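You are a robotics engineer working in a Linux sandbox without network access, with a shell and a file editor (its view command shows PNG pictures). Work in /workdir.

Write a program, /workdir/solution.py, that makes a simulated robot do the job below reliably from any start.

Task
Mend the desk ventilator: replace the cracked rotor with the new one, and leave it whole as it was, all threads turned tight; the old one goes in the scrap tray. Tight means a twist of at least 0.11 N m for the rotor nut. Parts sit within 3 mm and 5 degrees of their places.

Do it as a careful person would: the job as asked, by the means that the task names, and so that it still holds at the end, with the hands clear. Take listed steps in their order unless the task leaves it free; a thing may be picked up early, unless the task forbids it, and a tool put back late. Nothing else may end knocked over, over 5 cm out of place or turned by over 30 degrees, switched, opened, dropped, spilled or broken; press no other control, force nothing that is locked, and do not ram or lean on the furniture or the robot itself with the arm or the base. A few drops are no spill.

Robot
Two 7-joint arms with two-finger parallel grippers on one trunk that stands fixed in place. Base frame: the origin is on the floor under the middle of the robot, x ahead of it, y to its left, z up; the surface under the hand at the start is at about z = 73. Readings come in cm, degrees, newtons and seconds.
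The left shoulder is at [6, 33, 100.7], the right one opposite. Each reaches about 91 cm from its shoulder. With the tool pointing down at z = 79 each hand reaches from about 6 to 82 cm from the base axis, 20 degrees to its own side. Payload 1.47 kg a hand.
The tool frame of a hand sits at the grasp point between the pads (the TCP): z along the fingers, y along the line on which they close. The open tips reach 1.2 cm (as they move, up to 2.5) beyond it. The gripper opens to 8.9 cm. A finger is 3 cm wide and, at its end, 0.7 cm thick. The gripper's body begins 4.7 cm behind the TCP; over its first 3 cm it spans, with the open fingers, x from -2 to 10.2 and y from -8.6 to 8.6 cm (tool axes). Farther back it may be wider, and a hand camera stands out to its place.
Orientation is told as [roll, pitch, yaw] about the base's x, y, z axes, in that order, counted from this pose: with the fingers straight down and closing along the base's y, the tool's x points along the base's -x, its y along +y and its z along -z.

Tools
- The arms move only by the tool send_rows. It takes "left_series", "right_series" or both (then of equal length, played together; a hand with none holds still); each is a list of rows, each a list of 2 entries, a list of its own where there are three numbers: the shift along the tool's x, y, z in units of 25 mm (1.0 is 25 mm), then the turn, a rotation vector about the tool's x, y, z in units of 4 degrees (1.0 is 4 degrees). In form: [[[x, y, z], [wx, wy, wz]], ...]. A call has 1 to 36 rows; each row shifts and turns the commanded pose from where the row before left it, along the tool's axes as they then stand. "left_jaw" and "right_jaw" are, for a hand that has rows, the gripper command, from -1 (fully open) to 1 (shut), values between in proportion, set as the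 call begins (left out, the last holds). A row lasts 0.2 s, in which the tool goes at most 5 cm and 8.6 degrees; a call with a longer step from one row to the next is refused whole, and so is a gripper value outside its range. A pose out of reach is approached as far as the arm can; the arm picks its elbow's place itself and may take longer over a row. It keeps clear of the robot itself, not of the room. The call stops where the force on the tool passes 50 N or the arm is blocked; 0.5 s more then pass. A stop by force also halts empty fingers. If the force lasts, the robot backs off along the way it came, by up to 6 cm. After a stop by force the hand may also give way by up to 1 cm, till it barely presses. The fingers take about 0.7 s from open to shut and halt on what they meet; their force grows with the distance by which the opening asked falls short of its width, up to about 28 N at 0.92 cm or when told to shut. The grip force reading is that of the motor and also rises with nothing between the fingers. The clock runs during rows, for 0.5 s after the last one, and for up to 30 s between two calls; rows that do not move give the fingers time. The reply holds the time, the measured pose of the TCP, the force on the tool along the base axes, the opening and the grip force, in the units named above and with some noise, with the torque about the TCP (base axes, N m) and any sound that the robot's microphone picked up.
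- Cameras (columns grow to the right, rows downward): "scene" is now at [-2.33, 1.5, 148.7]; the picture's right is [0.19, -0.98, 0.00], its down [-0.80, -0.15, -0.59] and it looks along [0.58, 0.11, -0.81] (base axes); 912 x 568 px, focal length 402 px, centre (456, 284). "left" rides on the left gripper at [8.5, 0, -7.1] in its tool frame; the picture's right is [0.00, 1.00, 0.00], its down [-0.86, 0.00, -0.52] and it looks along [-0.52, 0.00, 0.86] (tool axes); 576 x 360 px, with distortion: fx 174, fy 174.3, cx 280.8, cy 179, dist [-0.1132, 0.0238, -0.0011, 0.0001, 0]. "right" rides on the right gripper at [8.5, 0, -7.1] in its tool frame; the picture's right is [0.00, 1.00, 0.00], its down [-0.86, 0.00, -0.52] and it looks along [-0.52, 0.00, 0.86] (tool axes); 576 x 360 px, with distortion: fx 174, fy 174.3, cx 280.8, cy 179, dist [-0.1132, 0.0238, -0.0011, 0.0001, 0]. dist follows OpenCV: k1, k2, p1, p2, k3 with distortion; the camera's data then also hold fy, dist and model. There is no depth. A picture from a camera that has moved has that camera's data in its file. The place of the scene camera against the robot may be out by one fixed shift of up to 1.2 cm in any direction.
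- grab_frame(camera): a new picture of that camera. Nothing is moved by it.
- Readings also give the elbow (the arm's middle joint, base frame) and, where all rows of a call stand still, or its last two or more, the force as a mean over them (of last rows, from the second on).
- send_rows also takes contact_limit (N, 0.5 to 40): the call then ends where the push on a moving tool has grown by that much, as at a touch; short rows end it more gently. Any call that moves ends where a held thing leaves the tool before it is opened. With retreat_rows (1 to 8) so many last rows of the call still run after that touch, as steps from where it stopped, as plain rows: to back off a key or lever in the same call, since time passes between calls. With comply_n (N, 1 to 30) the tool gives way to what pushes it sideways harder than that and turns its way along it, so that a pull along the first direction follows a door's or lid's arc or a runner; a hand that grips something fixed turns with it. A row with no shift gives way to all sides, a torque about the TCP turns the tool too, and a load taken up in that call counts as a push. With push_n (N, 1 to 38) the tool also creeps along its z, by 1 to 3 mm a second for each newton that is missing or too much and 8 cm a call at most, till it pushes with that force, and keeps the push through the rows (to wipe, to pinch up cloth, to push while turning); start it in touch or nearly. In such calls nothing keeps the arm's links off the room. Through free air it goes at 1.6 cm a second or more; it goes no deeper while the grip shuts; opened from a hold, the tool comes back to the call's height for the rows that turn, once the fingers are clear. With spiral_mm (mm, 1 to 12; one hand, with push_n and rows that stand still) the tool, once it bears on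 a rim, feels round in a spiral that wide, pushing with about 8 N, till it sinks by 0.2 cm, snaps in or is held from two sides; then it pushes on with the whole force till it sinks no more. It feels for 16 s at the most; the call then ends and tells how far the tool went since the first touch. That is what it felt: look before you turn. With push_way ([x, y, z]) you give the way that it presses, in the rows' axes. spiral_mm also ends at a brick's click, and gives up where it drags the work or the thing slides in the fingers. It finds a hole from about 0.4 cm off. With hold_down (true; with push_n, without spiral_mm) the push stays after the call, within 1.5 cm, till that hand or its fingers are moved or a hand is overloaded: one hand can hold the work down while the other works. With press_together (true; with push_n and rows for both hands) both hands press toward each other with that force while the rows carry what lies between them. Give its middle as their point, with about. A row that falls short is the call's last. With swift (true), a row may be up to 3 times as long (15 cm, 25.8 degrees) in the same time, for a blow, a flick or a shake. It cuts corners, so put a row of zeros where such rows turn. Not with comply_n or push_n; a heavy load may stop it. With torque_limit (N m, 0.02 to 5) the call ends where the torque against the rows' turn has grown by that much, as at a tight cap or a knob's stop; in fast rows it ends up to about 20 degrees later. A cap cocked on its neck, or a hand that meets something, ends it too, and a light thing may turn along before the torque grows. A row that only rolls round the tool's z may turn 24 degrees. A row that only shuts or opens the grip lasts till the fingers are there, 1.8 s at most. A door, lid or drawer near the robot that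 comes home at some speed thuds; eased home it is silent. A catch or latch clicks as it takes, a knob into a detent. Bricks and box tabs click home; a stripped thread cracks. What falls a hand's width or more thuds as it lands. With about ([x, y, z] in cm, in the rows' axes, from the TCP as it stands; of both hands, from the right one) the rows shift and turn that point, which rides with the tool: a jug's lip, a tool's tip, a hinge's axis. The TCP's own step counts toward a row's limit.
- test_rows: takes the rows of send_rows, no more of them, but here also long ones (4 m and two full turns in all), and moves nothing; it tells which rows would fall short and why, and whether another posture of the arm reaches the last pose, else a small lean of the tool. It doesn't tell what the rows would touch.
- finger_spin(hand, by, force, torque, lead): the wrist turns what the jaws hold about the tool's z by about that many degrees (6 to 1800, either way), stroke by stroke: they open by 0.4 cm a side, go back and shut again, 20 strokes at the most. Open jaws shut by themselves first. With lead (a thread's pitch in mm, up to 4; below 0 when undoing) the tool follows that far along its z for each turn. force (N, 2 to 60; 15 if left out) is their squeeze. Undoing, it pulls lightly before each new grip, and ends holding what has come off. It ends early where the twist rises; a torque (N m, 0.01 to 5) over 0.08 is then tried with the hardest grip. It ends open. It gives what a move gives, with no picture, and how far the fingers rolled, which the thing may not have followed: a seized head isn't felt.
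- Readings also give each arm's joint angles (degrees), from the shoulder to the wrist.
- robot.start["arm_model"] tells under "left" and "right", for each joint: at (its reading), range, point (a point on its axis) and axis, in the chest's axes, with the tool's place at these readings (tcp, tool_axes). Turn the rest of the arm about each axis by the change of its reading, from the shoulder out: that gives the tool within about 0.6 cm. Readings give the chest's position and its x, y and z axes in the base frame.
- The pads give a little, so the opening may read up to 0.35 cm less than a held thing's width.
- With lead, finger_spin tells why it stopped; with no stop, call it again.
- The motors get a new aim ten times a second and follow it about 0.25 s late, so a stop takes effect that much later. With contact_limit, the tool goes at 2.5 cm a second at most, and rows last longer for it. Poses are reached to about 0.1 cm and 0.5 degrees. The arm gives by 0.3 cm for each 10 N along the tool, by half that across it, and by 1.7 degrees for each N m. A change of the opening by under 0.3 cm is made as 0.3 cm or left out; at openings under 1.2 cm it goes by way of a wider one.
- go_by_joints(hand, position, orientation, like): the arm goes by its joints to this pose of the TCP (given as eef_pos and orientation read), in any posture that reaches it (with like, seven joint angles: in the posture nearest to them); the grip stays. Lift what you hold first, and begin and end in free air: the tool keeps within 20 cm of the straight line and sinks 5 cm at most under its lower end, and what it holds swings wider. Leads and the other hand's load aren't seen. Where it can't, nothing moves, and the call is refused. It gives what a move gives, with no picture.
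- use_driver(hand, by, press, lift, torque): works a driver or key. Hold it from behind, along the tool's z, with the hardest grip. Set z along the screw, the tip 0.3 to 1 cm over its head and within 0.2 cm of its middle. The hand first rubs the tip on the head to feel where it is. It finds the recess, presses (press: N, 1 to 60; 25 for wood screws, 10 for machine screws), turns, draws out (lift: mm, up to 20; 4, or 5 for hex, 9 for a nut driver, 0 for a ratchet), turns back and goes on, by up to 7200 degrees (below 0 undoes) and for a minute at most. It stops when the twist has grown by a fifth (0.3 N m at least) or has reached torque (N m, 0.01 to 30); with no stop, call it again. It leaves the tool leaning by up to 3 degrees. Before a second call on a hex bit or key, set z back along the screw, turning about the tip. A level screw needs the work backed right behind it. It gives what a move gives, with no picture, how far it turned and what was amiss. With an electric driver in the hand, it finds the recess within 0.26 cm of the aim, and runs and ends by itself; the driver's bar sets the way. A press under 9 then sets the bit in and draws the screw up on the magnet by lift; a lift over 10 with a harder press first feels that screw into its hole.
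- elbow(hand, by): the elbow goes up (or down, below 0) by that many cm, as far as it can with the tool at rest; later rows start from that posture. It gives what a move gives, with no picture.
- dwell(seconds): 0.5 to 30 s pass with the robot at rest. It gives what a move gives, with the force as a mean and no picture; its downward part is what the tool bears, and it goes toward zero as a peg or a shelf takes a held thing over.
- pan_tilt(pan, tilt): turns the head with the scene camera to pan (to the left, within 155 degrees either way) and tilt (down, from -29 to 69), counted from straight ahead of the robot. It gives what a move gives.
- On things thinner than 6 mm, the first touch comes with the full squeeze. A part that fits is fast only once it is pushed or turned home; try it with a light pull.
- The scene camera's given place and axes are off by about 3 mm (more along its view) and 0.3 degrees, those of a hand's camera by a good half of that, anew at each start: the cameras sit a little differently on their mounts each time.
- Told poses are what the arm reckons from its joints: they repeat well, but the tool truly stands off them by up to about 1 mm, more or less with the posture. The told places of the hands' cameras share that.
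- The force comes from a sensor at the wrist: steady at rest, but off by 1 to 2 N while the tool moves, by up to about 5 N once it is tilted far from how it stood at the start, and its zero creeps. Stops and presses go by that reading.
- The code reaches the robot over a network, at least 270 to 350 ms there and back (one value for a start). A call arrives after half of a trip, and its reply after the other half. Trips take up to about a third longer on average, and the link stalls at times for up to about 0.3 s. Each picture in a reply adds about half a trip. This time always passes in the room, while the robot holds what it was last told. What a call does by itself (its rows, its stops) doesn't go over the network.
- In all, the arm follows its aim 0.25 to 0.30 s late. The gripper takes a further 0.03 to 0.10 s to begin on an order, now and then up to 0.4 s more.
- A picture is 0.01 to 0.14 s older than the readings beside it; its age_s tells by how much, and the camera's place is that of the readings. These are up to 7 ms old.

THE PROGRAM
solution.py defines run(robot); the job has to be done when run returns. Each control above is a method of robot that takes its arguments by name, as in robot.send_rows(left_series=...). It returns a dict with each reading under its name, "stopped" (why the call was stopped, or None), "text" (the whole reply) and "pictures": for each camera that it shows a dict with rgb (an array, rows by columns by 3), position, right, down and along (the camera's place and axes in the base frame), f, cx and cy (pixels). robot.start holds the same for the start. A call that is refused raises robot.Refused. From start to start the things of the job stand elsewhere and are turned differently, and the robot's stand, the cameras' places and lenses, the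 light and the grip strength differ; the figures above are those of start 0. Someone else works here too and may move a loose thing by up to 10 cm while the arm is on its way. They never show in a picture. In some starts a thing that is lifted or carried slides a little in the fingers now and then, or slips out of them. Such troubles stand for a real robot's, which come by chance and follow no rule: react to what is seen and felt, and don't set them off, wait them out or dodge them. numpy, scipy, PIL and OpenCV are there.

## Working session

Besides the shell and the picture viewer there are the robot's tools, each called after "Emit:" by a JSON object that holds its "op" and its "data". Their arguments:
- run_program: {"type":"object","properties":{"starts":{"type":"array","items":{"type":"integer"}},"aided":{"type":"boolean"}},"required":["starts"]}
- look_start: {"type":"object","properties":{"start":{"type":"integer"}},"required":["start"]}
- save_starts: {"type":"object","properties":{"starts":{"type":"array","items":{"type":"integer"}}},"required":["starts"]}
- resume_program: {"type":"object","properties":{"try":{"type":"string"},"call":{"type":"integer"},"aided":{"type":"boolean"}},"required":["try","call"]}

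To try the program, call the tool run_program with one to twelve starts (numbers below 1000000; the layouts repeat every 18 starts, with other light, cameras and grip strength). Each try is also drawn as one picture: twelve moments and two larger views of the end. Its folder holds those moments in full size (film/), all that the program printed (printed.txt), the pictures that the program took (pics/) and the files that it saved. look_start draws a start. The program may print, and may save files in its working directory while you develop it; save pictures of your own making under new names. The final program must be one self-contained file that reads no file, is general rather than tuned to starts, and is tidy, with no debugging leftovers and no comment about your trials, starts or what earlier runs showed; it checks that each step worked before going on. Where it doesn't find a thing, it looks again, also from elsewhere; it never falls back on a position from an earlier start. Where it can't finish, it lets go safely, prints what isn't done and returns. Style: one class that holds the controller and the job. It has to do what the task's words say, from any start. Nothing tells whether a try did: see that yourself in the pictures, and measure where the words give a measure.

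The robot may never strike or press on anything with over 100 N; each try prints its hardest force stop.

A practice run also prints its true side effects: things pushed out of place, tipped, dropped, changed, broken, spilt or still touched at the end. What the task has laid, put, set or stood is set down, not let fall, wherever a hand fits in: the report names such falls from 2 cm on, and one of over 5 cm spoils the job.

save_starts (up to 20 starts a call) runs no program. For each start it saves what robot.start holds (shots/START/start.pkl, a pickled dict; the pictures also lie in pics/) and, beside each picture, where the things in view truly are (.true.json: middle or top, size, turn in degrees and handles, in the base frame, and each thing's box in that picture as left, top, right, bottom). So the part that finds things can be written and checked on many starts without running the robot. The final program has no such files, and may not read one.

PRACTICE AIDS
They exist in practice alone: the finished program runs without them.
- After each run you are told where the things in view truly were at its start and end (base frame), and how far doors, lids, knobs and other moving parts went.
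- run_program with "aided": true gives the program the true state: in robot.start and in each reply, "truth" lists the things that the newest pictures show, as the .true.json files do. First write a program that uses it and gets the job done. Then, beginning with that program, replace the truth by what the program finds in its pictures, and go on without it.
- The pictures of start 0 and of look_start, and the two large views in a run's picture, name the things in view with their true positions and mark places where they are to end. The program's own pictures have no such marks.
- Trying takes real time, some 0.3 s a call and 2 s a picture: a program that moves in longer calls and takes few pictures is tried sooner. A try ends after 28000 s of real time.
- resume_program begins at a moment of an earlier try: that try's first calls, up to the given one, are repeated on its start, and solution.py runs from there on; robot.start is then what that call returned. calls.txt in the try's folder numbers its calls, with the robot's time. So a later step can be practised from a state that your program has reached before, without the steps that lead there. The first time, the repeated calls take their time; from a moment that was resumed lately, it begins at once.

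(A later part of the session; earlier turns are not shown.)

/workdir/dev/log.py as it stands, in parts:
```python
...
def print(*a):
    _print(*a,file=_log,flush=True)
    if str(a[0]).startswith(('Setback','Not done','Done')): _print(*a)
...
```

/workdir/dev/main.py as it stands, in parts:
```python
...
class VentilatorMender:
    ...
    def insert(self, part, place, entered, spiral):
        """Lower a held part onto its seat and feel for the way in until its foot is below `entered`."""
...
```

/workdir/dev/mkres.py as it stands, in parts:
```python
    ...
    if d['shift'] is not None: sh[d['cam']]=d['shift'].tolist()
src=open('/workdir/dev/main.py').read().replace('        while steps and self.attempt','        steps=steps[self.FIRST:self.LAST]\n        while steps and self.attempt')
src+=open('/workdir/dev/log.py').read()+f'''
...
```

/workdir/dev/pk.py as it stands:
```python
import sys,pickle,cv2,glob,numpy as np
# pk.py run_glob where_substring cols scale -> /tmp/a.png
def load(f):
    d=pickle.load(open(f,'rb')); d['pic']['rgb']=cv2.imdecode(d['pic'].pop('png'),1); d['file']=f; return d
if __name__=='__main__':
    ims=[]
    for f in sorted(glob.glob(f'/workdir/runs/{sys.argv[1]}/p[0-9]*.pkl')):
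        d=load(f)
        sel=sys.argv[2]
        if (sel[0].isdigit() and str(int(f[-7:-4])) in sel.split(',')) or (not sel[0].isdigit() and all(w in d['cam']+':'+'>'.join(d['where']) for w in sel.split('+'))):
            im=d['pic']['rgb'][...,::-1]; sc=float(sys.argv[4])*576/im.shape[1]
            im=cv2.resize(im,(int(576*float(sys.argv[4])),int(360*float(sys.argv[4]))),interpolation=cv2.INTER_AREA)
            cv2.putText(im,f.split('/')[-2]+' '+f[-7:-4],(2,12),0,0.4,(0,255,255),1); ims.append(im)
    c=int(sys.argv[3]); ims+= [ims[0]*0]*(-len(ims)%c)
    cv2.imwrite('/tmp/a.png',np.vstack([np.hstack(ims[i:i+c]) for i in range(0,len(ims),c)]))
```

```bash
cd /workdir && for s in 2 13 12 8; do echo == $s; sed -n '/unscrew_nut>grip>jaw/,/Setback-test unscrew/p' runs/037_start$s/log.txt | sed 's/unscrew_nut>//; s/put_aside>//; s/ J=\[[^]]*\]//' | grep -E "spin|grip|Setb|CHANGED|shift" | cut -c1-420 | head -24; done
```

```text
== 2
#167 369.3 grip>jaw l  p=[58.76,-1.94,94.37] o=[-0.2,0.1,-89.9] F=[0.5,0.2,0.1] Tz=0.01 gap=4.96 
#168 371.8 grip>settle>approach l  p=[58.78,-1.98,90.43] o=[0.3,-0.2,-89.9] F=[0.3,-0.1,0.0] Tz=0.0 gap=4.96 
#169 373.9 grip l  p=[58.71,-2.01,87.81] o=[0.3,-0.2,-89.9] F=[0.4,0.0,0.4] Tz=0.0 gap=4.96 
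#170 375.4 grip>jaw l  p=[58.82,-2.0,87.87] o=[0.4,-0.3,-89.9] F=[2.9,-0.9,0.0] Tz=0.0 gap=3.0 
#171 445.1 spin l {'by': -1800} p=[58.83,-1.99,88.12] o=[0.0,0.5,-49.7] F=[0.4,0.2,-0.1] Tz=0.01 gap=4.52 ['fingers rolled: -761.0','strokes: 6']
#172 507.0 spin l {'by': -1800} p=[58.84,-1.93,88.32] o=[-1.1,0.4,-49.8] F=[0.3,0.2,-0.3] Tz=0.01 gap=4.52 ['fingers rolled: -720.0','strokes: 5']
#173 567.6 spin l {'by': -1800} p=[58.81,-2.05,89.08] o=[-0.9,0.5,-49.4] F=[0.0,0.7,-0.5] Tz=0.01 gap=3.0 ['fingers rolled: -720.0','strokes: 5','stopped: it has come off its thread and is still held']
#174 569.4 shift l  p=[58.89,-2.03,90.02] o=[-0.8,0.4,-49.4] F=[-0.2,0.8,-0.7] Tz=0.01 gap=3.0 
#175 570.8 take>rise>shift l  p=[58.87,-2.0,92.17] o=[-0.8,0.5,-49.4] F=[-0.3,0.4,-0.6] Tz=0.0 gap=3.0 inhand [0.03,-0.03,1.87] tilt 1 
#176 572.2 take>rise>shift l  p=[58.87,-2.01,92.13] o=[-0.9,0.5,-49.4] F=[-0.3,0.3,-0.7] Tz=0.01 gap=5.52 
#177 574.4 take>rise>shift l  p=[58.87,-2.01,92.13] o=[-0.9,0.5,-49.4] F=[-0.3,0.2,-0.6] Tz=0.01 gap=5.52 
#178 PIC 28 left take>rise>shift>move
      CHANGED rotor nut [58.8, -2.0, 86.0] -90.0 -> [58.8, -2.0, 86.6] -47.0 0
Setback-drop nut call 178 from r=0.1 b=352 z=19.1 -> r=0.1 b=352 z=13.6 tilt 0
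Setback in 'unscrew the nut': the nut is not in the fingers
#180 577.7 let_go>withdraw>release>shift l  p=[58.89,-1.94,95.17] o=[-0.8,0.4,-49.3] F=[-0.1,0.1,-0.4] Tz=0.0 gap=7.12 
#186 589.1 grip>jaw l  p=[58.79,-1.99,94.42] o=[-0.1,0.0,-89.9] F=[-0.3,0.7,0.1] Tz=0.01 gap=4.92 
#187 591.8 grip>settle>approach l  p=[58.72,-1.95,90.38] o=[-0.1,0.0,-90.4] F=[-0.3,0.9,-0.4] Tz=0.01 gap=4.88 
#188 593.6 grip l  p=[58.71,-1.94,87.84] o=[-0.1,0.1,-90.4] F=[-0.3,0.3,-0.3] Tz=0.01 gap=4.88 
#189 595.1 grip>jaw l  p=[58.81,-1.95,87.9] o=[0.0,0.0,-90.4] F=[2.2,0.2,-0.2] Tz=0.01 gap=2.92 
#190 633.9 spin l {'by': -1800} p=[58.87,-2.01,88.56] o=[-0.3,0.3,-50.9] F=[-0.5,0.4,-0.9] Tz=0.01 gap=2.96 ['fingers rolled: -401.0','strokes: 4','stopped: it has come off its thread and is still held']
#191 635.9 shift l  p=[58.86,-1.97,89.56] o=[-0.3,0.3,-50.9] F=[-0.4,1.0,-0.5] Tz=0.01 gap=2.96 
#192 637.4 take>rise>shift l  p=[58.81,-2.0,94.94] o=[-0.3,0.4,-50.9] F=[-0.5,0.5,-0.9] Tz=0.01 gap=2.96 inhand [0.08,0.06,1.04] tilt 0 
      CHANGED rotor nut [58.8, -2.0, 86.6] -47.0 -> [58.8, -1.9, 93.9] -87.0 0
== 13
#118 277.3 grip>jaw l  p=[59.08,3.01,94.37] o=[0.0,0.0,-90.1] F=[0.4,-0.1,-0.1] Tz=0.01 gap=5.0 
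#119 279.8 grip>settle>approach l  p=[58.97,2.96,90.35] o=[0.0,0.0,-90.1] F=[0.7,-0.2,-0.2] Tz=0.01 gap=5.0 
#120 280.9 grip>settle l  p=[58.97,2.96,90.37] o=[0.0,0.0,-90.1] F=[0.6,-0.2,-0.2] Tz=0.0 gap=5.0 
#121 282.0 grip>settle l  p=[59.06,3.1,90.49] o=[0.0,0.0,-90.1] F=[0.4,-0.3,0.0] Tz=0.01 gap=5.0 
#122 284.1 grip l  p=[59.08,3.01,87.83] o=[0.0,0.0,-90.1] F=[0.2,-0.3,0.1] Tz=0.01 gap=5.0 
#123 285.6 grip>jaw l  p=[59.04,3.03,87.84] o=[0.0,0.0,-90.1] F=[-1.8,0.3,0.4] Tz=0.01 gap=3.0 
#124 355.6 spin l {'by': -1800} p=[58.97,3.1,88.14] o=[0.6,0.1,-50.1] F=[0.6,-0.2,-0.1] Tz=0.01 gap=4.51 ['fingers rolled: -761.0','strokes: 6']
#125 420.2 spin l {'by': -1800} p=[59.08,3.03,88.38] o=[-0.4,0.3,-29.8] F=[0.6,0.0,0.2] Tz=0.01 gap=4.51 ['fingers rolled: -740.0','strokes: 5']
#126 481.1 spin l {'by': -1800} p=[59.01,3.05,89.15] o=[0.3,0.1,-40.1] F=[0.7,-0.4,-0.1] Tz=-0.01 gap=3.0 ['fingers rolled: -710.0','strokes: 5','stopped: it has come off its thread and is still held']
#127 483.0 shift l  p=[58.99,3.05,90.19] o=[0.3,0.1,-40.1] F=[1.0,-0.4,-0.3] Tz=-0.01 gap=3.0 
#128 484.6 take>rise>shift l  p=[59.06,3.04,94.24] o=[0.3,0.1,-40.0] F=[0.8,-0.7,0.0] Tz=0.0 gap=3.0 inhand [0.0,0.06,2.04] tilt 1 
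#129 486.1 take>rise>shift l  p=[59.05,3.02,94.21] o=[0.3,0.1,-40.1] F=[0.7,-0.6,-0.1] Tz=0.0 gap=5.51 
#130 488.2 take>rise>shift l  p=[59.05,3.02,94.21] o=[0.3,0.1,-40.1] F=[0.8,-0.7,0.0] Tz=0.0 gap=5.51 
#131 PIC 18 left take>rise>shift>move
      CHANGED rotor nut [59.0, 3.0, 86.0] -90.0 -> [59.1, 3.0, 86.6] -39.0 0
Setback-drop nut call 131 from r=0.0 b=16 z=21.2 -> r=0.1 b=346 z=13.6 tilt 0
Setback in 'unscrew the nut': the nut is not in the fingers
#137 499.8 grip>jaw l  p=[59.11,2.98,94.4] o=[-0.1,-0.1,-90.4] F=[0.7,-0.4,0.1] Tz=-0.01 gap=4.92 
#138 502.5 grip>settle>approach l  p=[58.99,2.99,90.38] o=[-0.1,0.0,-89.9] F=[0.6,-0.4,0.0] Tz=-0.01 gap=4.92 
#139 503.7 grip>settle l  p=[59.08,3.03,90.39] o=[-0.1,-0.1,-89.9] F=[0.7,-0.4,0.0] Tz=-0.01 gap=4.92 
#140 505.7 grip l  p=[59.06,3.01,87.94] o=[-0.1,0.0,-89.9] F=[0.7,-0.2,0.1] Tz=-0.01 gap=4.92 
#141 507.6 grip>jaw l  p=[59.05,3.0,87.98] o=[-0.1,-0.1,-89.9] F=[0.0,-0.3,0.2] Tz=-0.01 gap=2.96 
#142 561.7 spin l {'by': -1800} p=[58.99,2.88,88.67] o=[0.3,0.2,-50.1] F=[0.5,-0.4,-0.2] Tz=-0.01 gap=2.96 ['fingers rolled: -581.0','strokes: 5','stopped: it has come off its thread and is still held']
#143 563.6 shift l  p=[59.02,2.91,89.7] o=[0.3,0.1,-50.2] F=[0.5,-0.4,-0.2] Tz=0.0 gap=2.96 
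== 12
#119 260.7 grip>jaw l  p=[58.95,-1.99,94.42] o=[0.2,0.0,-89.8] F=[0.0,0.1,0.0] Tz=0.0 gap=5.0 
#120 263.5 grip>settle>approach l  p=[58.94,-1.91,90.35] o=[-0.3,0.0,-89.8] F=[0.2,-0.2,0.0] Tz=0.0 gap=5.0 
#121 265.3 grip l  p=[58.96,-1.96,87.9] o=[-0.4,0.0,-89.8] F=[0.1,0.0,0.0] Tz=0.0 gap=5.0 
#122 266.7 grip>jaw l  p=[59.0,-1.96,87.94] o=[-0.3,0.0,-90.3] F=[1.4,-0.2,0.2] Tz=0.01 gap=2.99 
#123 335.4 spin l {'by': -1800} p=[58.98,-1.98,88.22] o=[-0.3,-0.4,-49.5] F=[0.0,0.2,-0.2] Tz=0.0 gap=4.52 ['fingers rolled: -761.0','strokes: 6']
#124 398.7 spin l {'by': -1800} p=[58.94,-1.97,88.47] o=[0.6,-0.3,-49.5] F=[-0.1,0.2,-0.2] Tz=0.0 gap=4.52 ['fingers rolled: -720.0','strokes: 5']
#125 458.4 spin l {'by': -1800} p=[59.01,-1.95,89.19] o=[-0.3,0.0,-49.4] F=[0.1,0.0,-0.3] Tz=0.0 gap=2.99 ['fingers rolled: -720.0','strokes: 5','stopped: it has come off its thread and is still held']
#126 460.2 shift l  p=[58.98,-1.95,90.26] o=[-0.3,0.0,-49.4] F=[0.0,-0.2,-0.4] Tz=0.01 gap=2.99 
#127 461.2 take>rise>shift l  p=[58.97,-1.95,90.22] o=[-0.4,0.1,-49.4] F=[0.0,-0.2,-0.4] Tz=0.01 gap=2.99 inhand [-0.06,0.0,2.02] tilt 1 
#128 462.6 take>rise>shift l  p=[58.97,-1.95,90.22] o=[-0.4,0.1,-49.4] F=[0.0,0.0,-0.3] Tz=0.01 gap=5.51 
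#129 464.6 take>rise>shift l  p=[58.97,-1.95,90.22] o=[-0.4,0.1,-49.4] F=[0.0,0.0,-0.3] Tz=0.0 gap=5.51 
#130 PIC 18 left take>rise>shift>move
      CHANGED rotor nut [59.0, -2.0, 86.0] -91.0 -> [59.0, -2.0, 86.6] -49.0 0
Setback-drop nut call 130 from r=0.0 b=330 z=17.2 -> r=0.1 b=306 z=13.6 tilt 0
Setback in 'unscrew the nut': the nut is not in the fingers
#132 467.7 let_go>withdraw>release>shift l  p=[59.01,-1.93,93.18] o=[-0.3,0.1,-49.3] F=[0.0,0.3,-0.5] Tz=0.01 gap=7.11 
#133 468.8 let_go>rest>rise>shift l  p=[58.98,-1.98,95.09] o=[-0.3,0.0,-49.3] F=[0.1,0.2,-0.3] Tz=0.01 gap=7.11 
#139 480.6 grip>jaw l  p=[59.05,-1.91,94.44] o=[0.1,0.1,-89.8] F=[0.0,0.2,-0.2] Tz=0.0 gap=4.93 
#140 483.2 grip>settle>approach l  p=[58.91,-1.91,90.37] o=[0.0,-0.2,-90.2] F=[0.0,0.7,-0.3] Tz=0.0 gap=4.93 
#141 484.2 grip>settle l  p=[58.91,-1.92,90.4] o=[0.0,-0.1,-90.1] F=[0.0,0.3,-0.2] Tz=0.01 gap=4.93 
#142 485.2 grip>settle l  p=[58.91,-1.93,90.39] o=[0.0,-0.1,-90.1] F=[0.0,0.2,-0.3] Tz=0.01 gap=4.93 
#143 487.0 grip l  p=[59.03,-1.92,87.92] o=[0.0,-0.1,-90.1] F=[-0.1,0.1,0.1] Tz=0.01 gap=4.93 
#144 488.2 grip>jaw l  p=[59.0,-1.93,87.94] o=[-0.1,-0.1,-90.1] F=[-0.5,0.2,-0.1] Tz=0.0 gap=2.92 
#145 526.9 spin l {'by': -1800} p=[59.07,-1.94,88.52] o=[-0.2,0.1,-50.8] F=[0.1,0.0,-0.4] Tz=0.0 gap=2.89 ['fingers rolled: -401.0','strokes: 4','stopped: it has come off its thread and is still held']
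== 8
#151 347.3 grip>jaw l  p=[59.01,-1.72,94.43] o=[0.0,-0.4,-89.8] F=[0.4,-0.1,-0.2] Tz=0.01 gap=5.0 
#152 350.0 grip>settle>approach l  p=[59.0,-1.7,90.36] o=[-0.1,0.2,-89.8] F=[0.0,-0.2,-0.1] Tz=0.02 gap=5.0 
#153 351.9 grip l  p=[58.98,-1.69,87.88] o=[-0.1,0.2,-89.8] F=[0.1,0.3,-0.2] Tz=0.02 gap=5.0 
#154 353.4 grip>jaw l  p=[59.08,-1.68,87.93] o=[0.0,0.1,-90.2] F=[2.8,-0.8,0.0] Tz=0.0 gap=2.99 
#155 424.8 spin l {'by': -1800} p=[59.07,-1.65,88.46] o=[-0.5,-0.1,-49.8] F=[0.1,0.2,0.0] Tz=0.01 gap=4.46 ['fingers rolled: -761.0','strokes: 6']
#156 487.5 spin l {'by': -1800} p=[59.06,-1.67,88.95] o=[0.7,-0.3,-49.6] F=[0.0,-0.1,-0.3] Tz=0.02 gap=4.46 ['fingers rolled: -720.0','strokes: 5']
#157 549.1 spin l {'by': -1800} p=[59.09,-1.62,89.96] o=[-0.1,0.0,-49.0] F=[0.2,0.2,-0.2] Tz=0.02 gap=2.95 ['fingers rolled: -720.0','strokes: 5','stopped: it has come off its thread and is still held']
#158 551.0 shift l  p=[59.05,-1.6,91.02] o=[-0.1,0.0,-49.0] F=[0.2,0.0,-0.6] Tz=0.02 gap=2.95 
#159 552.1 take>rise>shift l  p=[59.04,-1.58,91.28] o=[-0.1,0.0,-49.0] F=[0.2,0.0,-0.6] Tz=0.02 gap=2.95 inhand [-0.15,-0.31,2.78] tilt 1 
#160 553.4 take>rise>shift l  p=[59.04,-1.6,91.29] o=[-0.1,0.0,-49.0] F=[0.3,-0.1,-0.5] Tz=0.02 gap=5.44 
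#161 555.5 take>rise>shift l  p=[59.04,-1.6,91.29] o=[-0.1,0.0,-49.0] F=[0.3,-0.2,-0.5] Tz=0.02 gap=5.44 
#162 PIC 21 left take>rise>shift>move
      CHANGED rotor nut [58.9, -2.0, 86.0] -89.0 -> [58.9, -1.9, 86.6] -42.0 0
Setback-drop nut call 162 from r=0.1 b=63 z=18.3 -> r=0.2 b=246 z=13.6 tilt 0
Setback in 'unscrew the nut': the nut is not in the fingers
#164 558.8 let_go>withdraw>release>shift l  p=[59.05,-1.57,94.33] o=[-0.1,0.0,-49.0] F=[0.1,0.3,-0.5] Tz=0.02 gap=7.06 
#170 571.2 grip>jaw l  p=[58.98,-1.64,94.36] o=[0.0,0.2,-89.6] F=[0.2,0.0,-0.1] Tz=0.03 gap=4.97 
#171 573.7 grip>settle>approach l  p=[59.0,-1.66,90.46] o=[-0.1,0.2,-90.1] F=[0.4,0.1,0.0] Tz=0.03 gap=4.97 
#172 575.8 grip l  p=[58.93,-1.68,87.85] o=[-0.1,0.3,-90.1] F=[0.1,0.0,-0.2] Tz=0.03 gap=4.97 
#173 577.6 grip>jaw l  p=[59.08,-1.64,87.86] o=[0.1,-0.3,-90.0] F=[2.8,-0.6,-0.2] Tz=0.02 gap=2.92 
#174 618.2 spin l {'by': -1800} p=[59.37,-2.11,88.37] o=[0.4,0.3,-50.1] F=[0.2,0.2,-0.5] Tz=0.02 gap=2.95 ['fingers rolled: -401.0','strokes: 4','stopped: it has come off its thread and is still held']
#175 620.1 shift l  p=[59.39,-2.08,89.39] o=[0.4,0.3,-50.1] F=[0.4,0.3,-0.8] Tz=0.03 gap=2.95 
#176 621.8 take>rise>shift l  p=[59.36,-2.14,95.03] o=[0.3,0.3,-50.1] F=[0.0,0.3,0.1] Tz=0.02 gap=2.95 inhand [0.18,-0.32,1.23] tilt 1 
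      CHANGED rotor nut [58.9, -1.9, 86.6] -42.0 -> [59.0, -2.2, 93.8] -46.0 1
```

```bash
cd /workdir && grep -n "PIC" runs/037_start9/log.txt | sed -n '/fit_new_rotor/p' | cut -c1-120; grep -n "PIC" runs/037_start10/log.txt | tail -12 | cut -c1-120;  grep -n "PIC" runs/037_start12/log.txt | grep fit_nut | head -20| cut -c1-120; grep -n "PIC" runs/037_start6/log.txt | grep fit_clip | head -16 | cut -c1-120; grep -n "PIC" runs/037_start0/log.txt | sed -n 8,18p | cut -c1-120
cat > dev/mp.py <<'EOF'
import sys,cv2,numpy as np
sys.path.insert(0,'/workdir/dev')
from pk import load
# mp.py cols width run:pic[:x0,y0,x1,y1] ... -> /tmp/a.png
cols,W=int(sys.argv[1]),int(sys.argv[2]); ims=[]
for a in sys.argv[3:]:
    r,n,*c=a.split(':'); im=load(f'/workdir/runs/{r}/p{int(n):03d}.pkl')['pic']['rgb'][...,::-1]
    if c: x0,y0,x1,y1=map(int,c[0].split(',')); im=im[y0:y1,x0:x1]
    im=cv2.resize(np.ascontiguousarray(im),(W,W*5//8),interpolation=cv2.INTER_CUBIC); cv2.putText(im,f'{r} {n}',(2,12),0,0.45,(0,255,255),1); ims.append(im)
ims+=[ims[0]*0]*(-len(ims)%cols)
cv2.imwrite('/tmp/a.png',np.vstack([np.hstack(ims[i:i+cols]) for i in range(0,len(ims),cols)]))
EOF
```

```text
364:#328 PIC 51 left fit_new_rotor>survey>measure
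365:#329 PIC 52 scene fit_new_rotor>pick_up>find_loose>look_around>scene
370:#334 PIC 53 left fit_new_rotor>pick_up>find_loose>examine>sight>measure
372:#336 PIC 54 left fit_new_rotor>pick_up>find_loose>examine>sight>measure
383:#347 PIC 55 left fit_new_rotor>insert>travel>move
390:#351 PIC 56 left fit_new_rotor>survey>measure
391:#352 PIC 57 scene fit_new_rotor>pick_up>find_loose>look_around>scene
396:#357 PIC 58 left fit_new_rotor>pick_up>find_loose>lay_flat>triangulate
398:#359 PIC 59 left fit_new_rotor>pick_up>find_loose>lay_flat>triangulate
404:#365 PIC 60 left fit_new_rotor>pick_up>find_loose>examine>sight>measure
406:#367 PIC 61 left fit_new_rotor>pick_up>find_loose>examine>sight>measure
422:#383 PIC 62 left fit_new_rotor>survey>measure
265:#249 PIC 52 left take_clip_off>put_aside>pick_up>find_loose>triangulate
271:#254 PIC 53 left take_clip_off>survey>measure
280:#263 PIC 54 right take_clip_off>sight>measure
285:#268 PIC 55 scene take_clip_off>put_aside>pick_up>find_loose>look_around>scene
288:#271 PIC 56 scene take_clip_off>put_aside>pick_up>find_loose>look_around>scene
290:#273 PIC 57 scene take_clip_off>put_aside>pick_up>find_loose>look_around>scene
292:#275 PIC 58 scene take_clip_off>put_aside>pick_up>find_loose>look_around>scene
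294:#277 PIC 59 left take_clip_off>put_aside>pick_up>find_loose>look_around
297:#280 PIC 60 right take_clip_off>put_aside>pick_up>find_loose>look_around
300:#283 PIC 61 left take_clip_off>put_aside>pick_up>find_loose>look_around
303:#286 PIC 62 right take_clip_off>put_aside>pick_up>find_loose>look_around
307:#290 PIC 63 left take_clip_off>put_aside>pick_up>find_loose>triangulate
258:#237 PIC 34 left fit_nut>survey>measure
259:#238 PIC 35 scene fit_nut>pick_up>find_loose>look_around>scene
261:#240 PIC 36 left fit_nut>pick_up>find_loose>examine
264:#243 PIC 37 left fit_nut>pick_up>find_loose>examine>sight>measure
266:#245 PIC 38 left fit_nut>pick_up>find_loose>examine>sight>measure
276:#254 PIC 39 left fit_nut>insert>travel>move
284:#259 PIC 40 left fit_nut>survey>measure
285:#260 PIC 41 scene fit_nut>pick_up>find_loose>look_around>scene
288:#263 PIC 42 scene fit_nut>pick_up>find_loose>look_around>scene
290:#265 PIC 43 scene fit_nut>pick_up>find_loose>look_around>scene
292:#267 PIC 44 scene fit_nut>pick_up>find_loose>look_around>scene
294:#269 PIC 45 left fit_nut>pick_up>find_loose>look_around
297:#272 PIC 46 right fit_nut>pick_up>find_loose>look_around
300:#275 PIC 47 left fit_nut>pick_up>find_loose>look_around
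303:#278 PIC 48 right fit_nut>pick_up>find_loose>look_around
307:#282 PIC 49 left fit_nut>pick_up>find_loose>triangulate
309:#284 PIC 50 left fit_nut>pick_up>find_loose>triangulate
324:#298 PIC 51 left fit_nut>survey>measure
325:#299 PIC 52 scene fit_nut>pick_up>find_loose>look_around>scene
328:#302 PIC 53 scene fit_nut>pick_up>find_loose>look_around>scene
328:#302 PIC 43 left fit_clip>survey>measure
330:#304 PIC 44 scene fit_clip>pick_up>find_loose>look_around>scene
332:#306 PIC 45 left fit_clip>pick_up>find_loose>examine
335:#309 PIC 46 left fit_clip>pick_up>find_loose>examine>sight>measure
345:#318 PIC 47 left fit_clip>travel>move
353:#323 PIC 48 left fit_clip>survey>measure
355:#325 PIC 49 scene fit_clip>pick_up>find_loose>look_around>scene
357:#327 PIC 50 scene fit_clip>pick_up>find_loose>look_around>scene
359:#329 PIC 51 scene fit_clip>pick_up>find_loose>look_around>scene
361:#331 PIC 52 scene fit_clip>pick_up>find_loose>look_around>scene
363:#333 PIC 53 left fit_clip>pick_up>find_loose>look_around
365:#335 PIC 54 left fit_clip>pick_up>find_loose>examine
376:#345 PIC 55 left fit_clip>survey>measure
378:#347 PIC 56 scene fit_clip>pick_up>find_loose>look_around>scene
380:#349 PIC 57 scene fit_clip>pick_up>find_loose>look_around>scene
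382:#351 PIC 58 scene fit_clip>pick_up>find_loose>look_around>scene
37:#35 PIC 8 left take_clip_off>survey>measure
46:#44 PIC 9 left take_clip_off>sight>measure
57:#55 PIC 10 scene take_clip_off>put_aside>park>free_place>scene
62:#59 PIC 11 left take_clip_off>put_aside>park>travel>move
70:#64 PIC 12 left take_clip_off>survey>measure
79:#73 PIC 13 left take_clip_off>sight>measure
84:#78 PIC 14 scene take_clip_off>put_aside>pick_up>find_loose>look_around>scene
87:#81 PIC 15 scene take_clip_off>put_aside>pick_up>find_loose>look_around>scene
89:#83 PIC 16 scene take_clip_off>put_aside>pick_up>find_loose>look_around>scene
91:#85 PIC 17 scene take_clip_off>put_aside>pick_up>find_loose>look_around>scene
93:#87 PIC 18 left take_clip_off>put_aside>pick_up>find_loose>look_around
```

```bash
cd /workdir && python3 dev/mp.py 3 600 037_start9:54 037_start9:61 037_start9:62 037_start7:20 037_start7:19:250,150,570,350 037_start10:60 037_start12:49 037_start6:54 037_start6:49:300,60,620,260; python3 - <<'EOF'
import sys; sys.path.insert(0,'/workdir/dev')
from pk import load
for n in (54,61,62):
    print([t for t in load(f'/workdir/runs/037_start9/p{n:03d}.pkl')['truth'] if t['name']=='new rotor'])
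EOF
```

```text
[{'name': 'new rotor', 'centre': [56.9, 29.5, 74.4], 'size': [13.9, 14.5, 2.8], 'yaw': -8.0, 'tilt': 0, 'foot_top_z': [73.0, 75.8]}]
[{'name': 'new rotor', 'centre': [47.7, 10.5, 74.4], 'size': [13.9, 14.5, 2.8], 'yaw': -32.0, 'tilt': 180, 'foot_top_z': [73.0, 75.8]}]
[{'name': 'new rotor', 'centre': [59.3, -2.4, 83.6], 'size': [13.9, 14.5, 2.8], 'yaw': -46.0, 'tilt': 180, 'foot_top_z': [82.2, 85.0]}]
```

View /tmp/a.png

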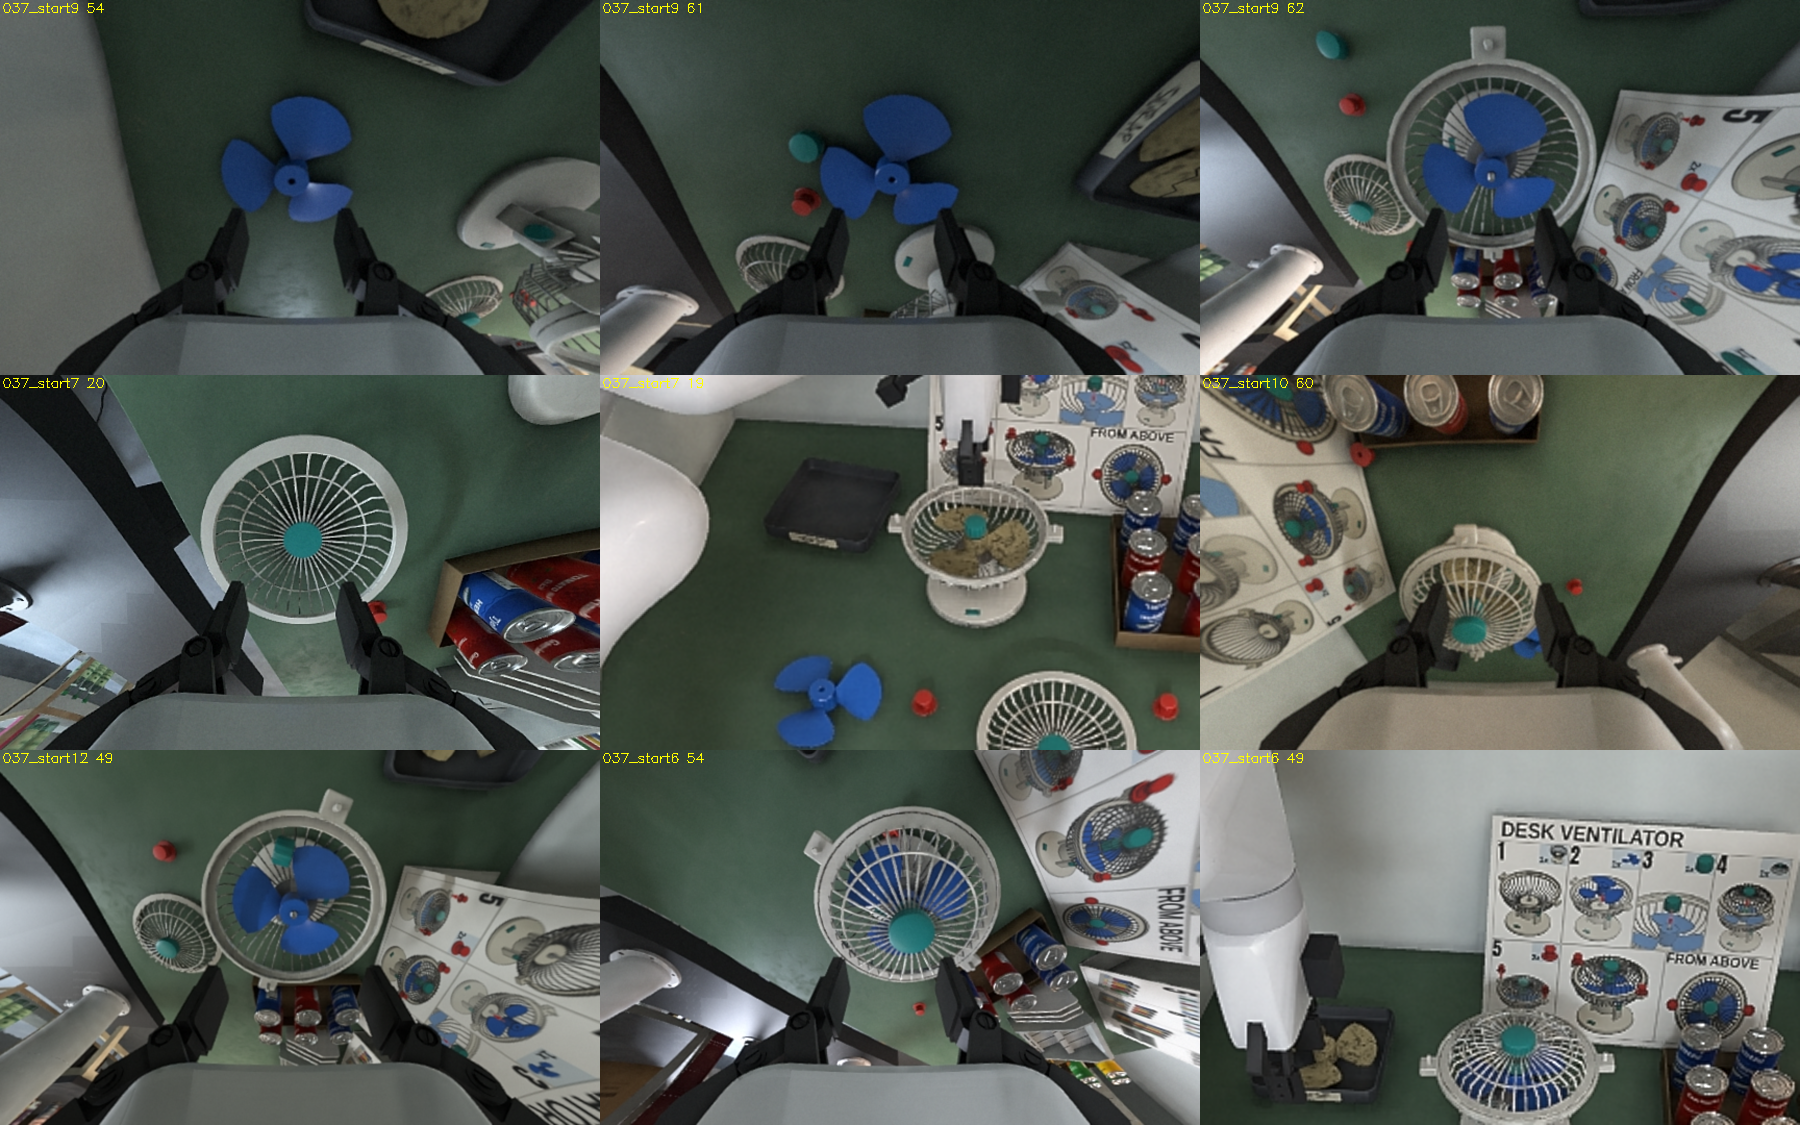

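```bash
cd /workdir && python3 - <<'EOF'
import sys,cv2,numpy as np,glob
sys.path.insert(0,'dev')
from pk import load
from scipy.spatial.transform import Rotation as R
def proj(p,P):
    d=P-p['position']; z=d@p['along']
    return np.stack([d@p['right']/z*p['f']+p['cx'],d@p['down']/z*p['f']+p['cy']],-1)
out=[]
for f,hand,plane in (('runs/033_start18/p019.pkl','left','x'),('runs/033_start24/p019.pkl','left','x'),('runs/034_start18/p006.pkl','left','y')):
    d=load(f); p=d['pic']; s=d['state']
    t=np.array(s[hand+'_eef_pos']); A=R.from_euler('xyz',s[hand+'_orientation'],degrees=True).as_matrix()*[-1,1,-1]
    c=proj(p,t+A@[0,0,-10]); k=5; x0,y0=int(c[0]-60),int(c[1]-90)
    im=cv2.resize(np.ascontiguousarray(p['rgb'][max(y0,0):y0+180,x0:x0+120,::-1]),None,fx=k,fy=k,interpolation=cv2.INTER_CUBIC); y0=max(y0,0)
    for z in range(-24,3,2):
        for x in range(-10,13,2):
            u=(proj(p,t+A@([x,0,z] if plane=='x' else [0,x,z]))-[x0,y0]+0.5)*k
            cv2.circle(im,tuple(int(v) for v in u),3 if x==0 or z%10==0 else 1,(0,0,255) if x==0 or z%10==0 else (0,255,255),-1)
    out.append(cv2.copyMakeBorder(im,0,900-im.shape[0],0,0,0))
cv2.imwrite('/tmp/a.png',np.hstack(out))
EOF
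```

```text
(no output)
```

View /tmp/a.png

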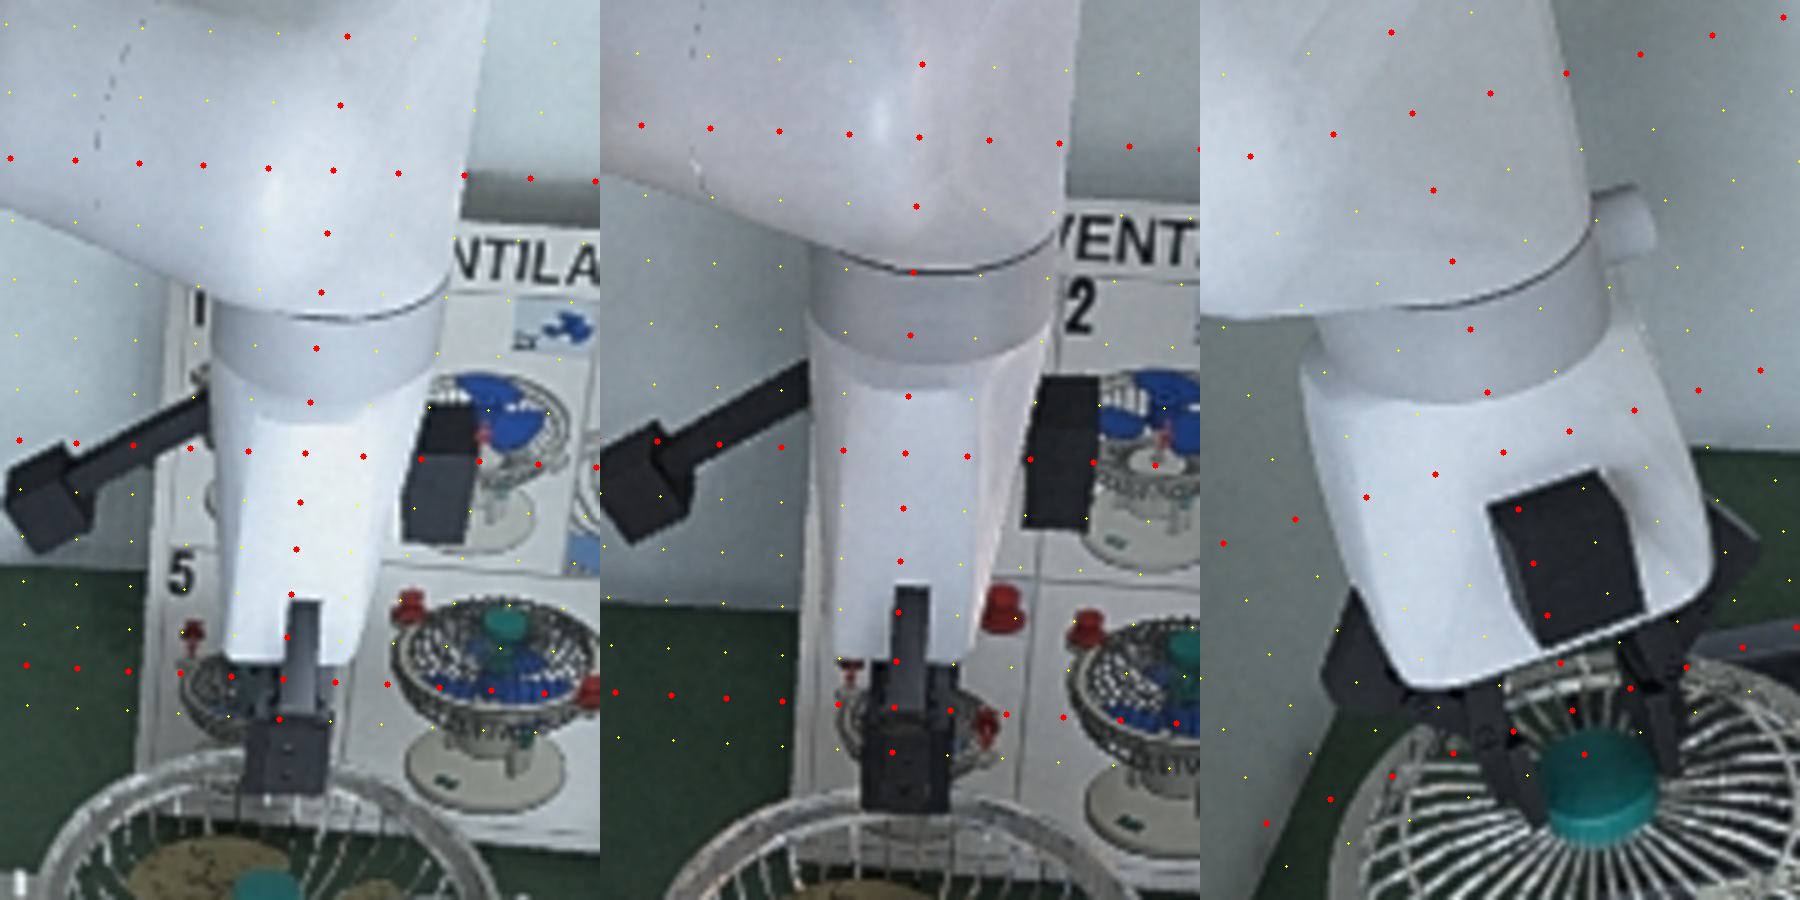

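```bash
cd /workdir && cat dev/bench.py; cat > dev/t8.py <<'EOF'
import sys,glob; sys.path.insert(0,'/workdir/dev')
import numpy as np
from pk import load
import main as M
from bench import *
EOF
sed -n 1,30p dev/t7.py
```

```text
import sys,glob,pickle,cv2,numpy as np,importlib.util
sys.path.insert(0,'/workdir/dev')
from pk import load
def mod(f='/workdir/dev/main.py'):
    sp=importlib.util.spec_from_file_location('m',f); m=importlib.util.module_from_spec(sp); sp.loader.exec_module(m); return m
M=mod(); V=M.VentilatorMender
class Fake:
    Refused=Exception
    def __init__(s,d): s.start=d['state']; s.d=d
    def grab_frame(s,camera): return dict(s.start,pictures={camera:s.d['pic']})
def prog(d,cls=None,shift=False):
    v=(cls or V)(Fake(d))
    if shift and d.get('shift') is not None: v.camera_shift[d['cam']]=d['shift']
    return v,v.picture(d['cam'])
def pics(sel,runs='02[4-6]*'):
    for f in sorted(glob.glob(f'/workdir/runs/{runs}/p[0-9]*.pkl')):
        d=pickle.load(open(f,'rb'))
        tag=d['cam']+':'+'>'.join(d['where'])
        if any(all((w[1:] not in tag) if w[0]=='!' else (w in tag) for w in alt.split('+')) for alt in sel.split('|')):
            d['pic']['rgb']=cv2.imdecode(d['pic'].pop('png'),1); d['file']=f; d['run']=f.split('/')[-2]; d['n']=int(f[-7:-4]); d['tag']=tag
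            yield d
def true(d,name,near=None):
    out=[]
    for t in d['truth'] or []:
        if t['name']==name:
            c=np.array(t.get('centre') or t['top'],float)
            if name.endswith('rotor'): c[:2]-=0.6*V.heading(t['yaw'])
            out.append((c,t))
    if not out: return None,None
    return min(out,key=lambda o:0 if near is None else np.linalg.norm(o[0][:2]-np.array(near)[:2]))
def show(ims,cols,f='/tmp/a.png'):
    ims=[np.clip(i,0,255).astype(np.uint8) for i in ims]
    ims=[np.dstack([i]*3) if i.ndim==2 else i for i in ims]
    ims+=[ims[0]*0]*(-len(ims)%cols)
    cv2.imwrite(f,np.vstack([np.hstack(ims[i:i+cols]) for i in range(0,len(ims),cols)])[...,::-1])
import sys; sys.path.insert(0,'/workdir/dev')
from bench import *
np.set_printoptions(precision=1,suppress=True,linewidth=200)
out={}; last=np.array([59.,-2])
for d in pics('free_place','0[23][62]*'):
    v,p=prog(d); v.centre=d.get('centre',(true(d,'desk ventilator')[0] if true(d,'desk ventilator')[0] is not None else last)[:2]); last=v.centre; v.head=(5,52); v.rest=lambda h:None
    w=d['where'][0]; c=[t for t in d['truth'] if t.get('centre') and t['centre'][2]>90]
    if w=='take_clip_off': part=M.CLIPS['left' if d['state']['left_finger_gap']<3 and d['state']['left_finger_gap']>1.8 else 'right']
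    elif w=='take_guard_off': part=M.GUARD
    elif w=='unscrew_nut': part=M.NUT
    else: continue
    q=v.free_place(part.hand,part,max(part.radius+2.5,6.0))
    out.setdefault(d['run'],[v.centre.round(0)]).append(f"{part.name} {q} r{v.room(q[None])[0]:.0f}")
for k,v in out.items(): print(k,*v)
```

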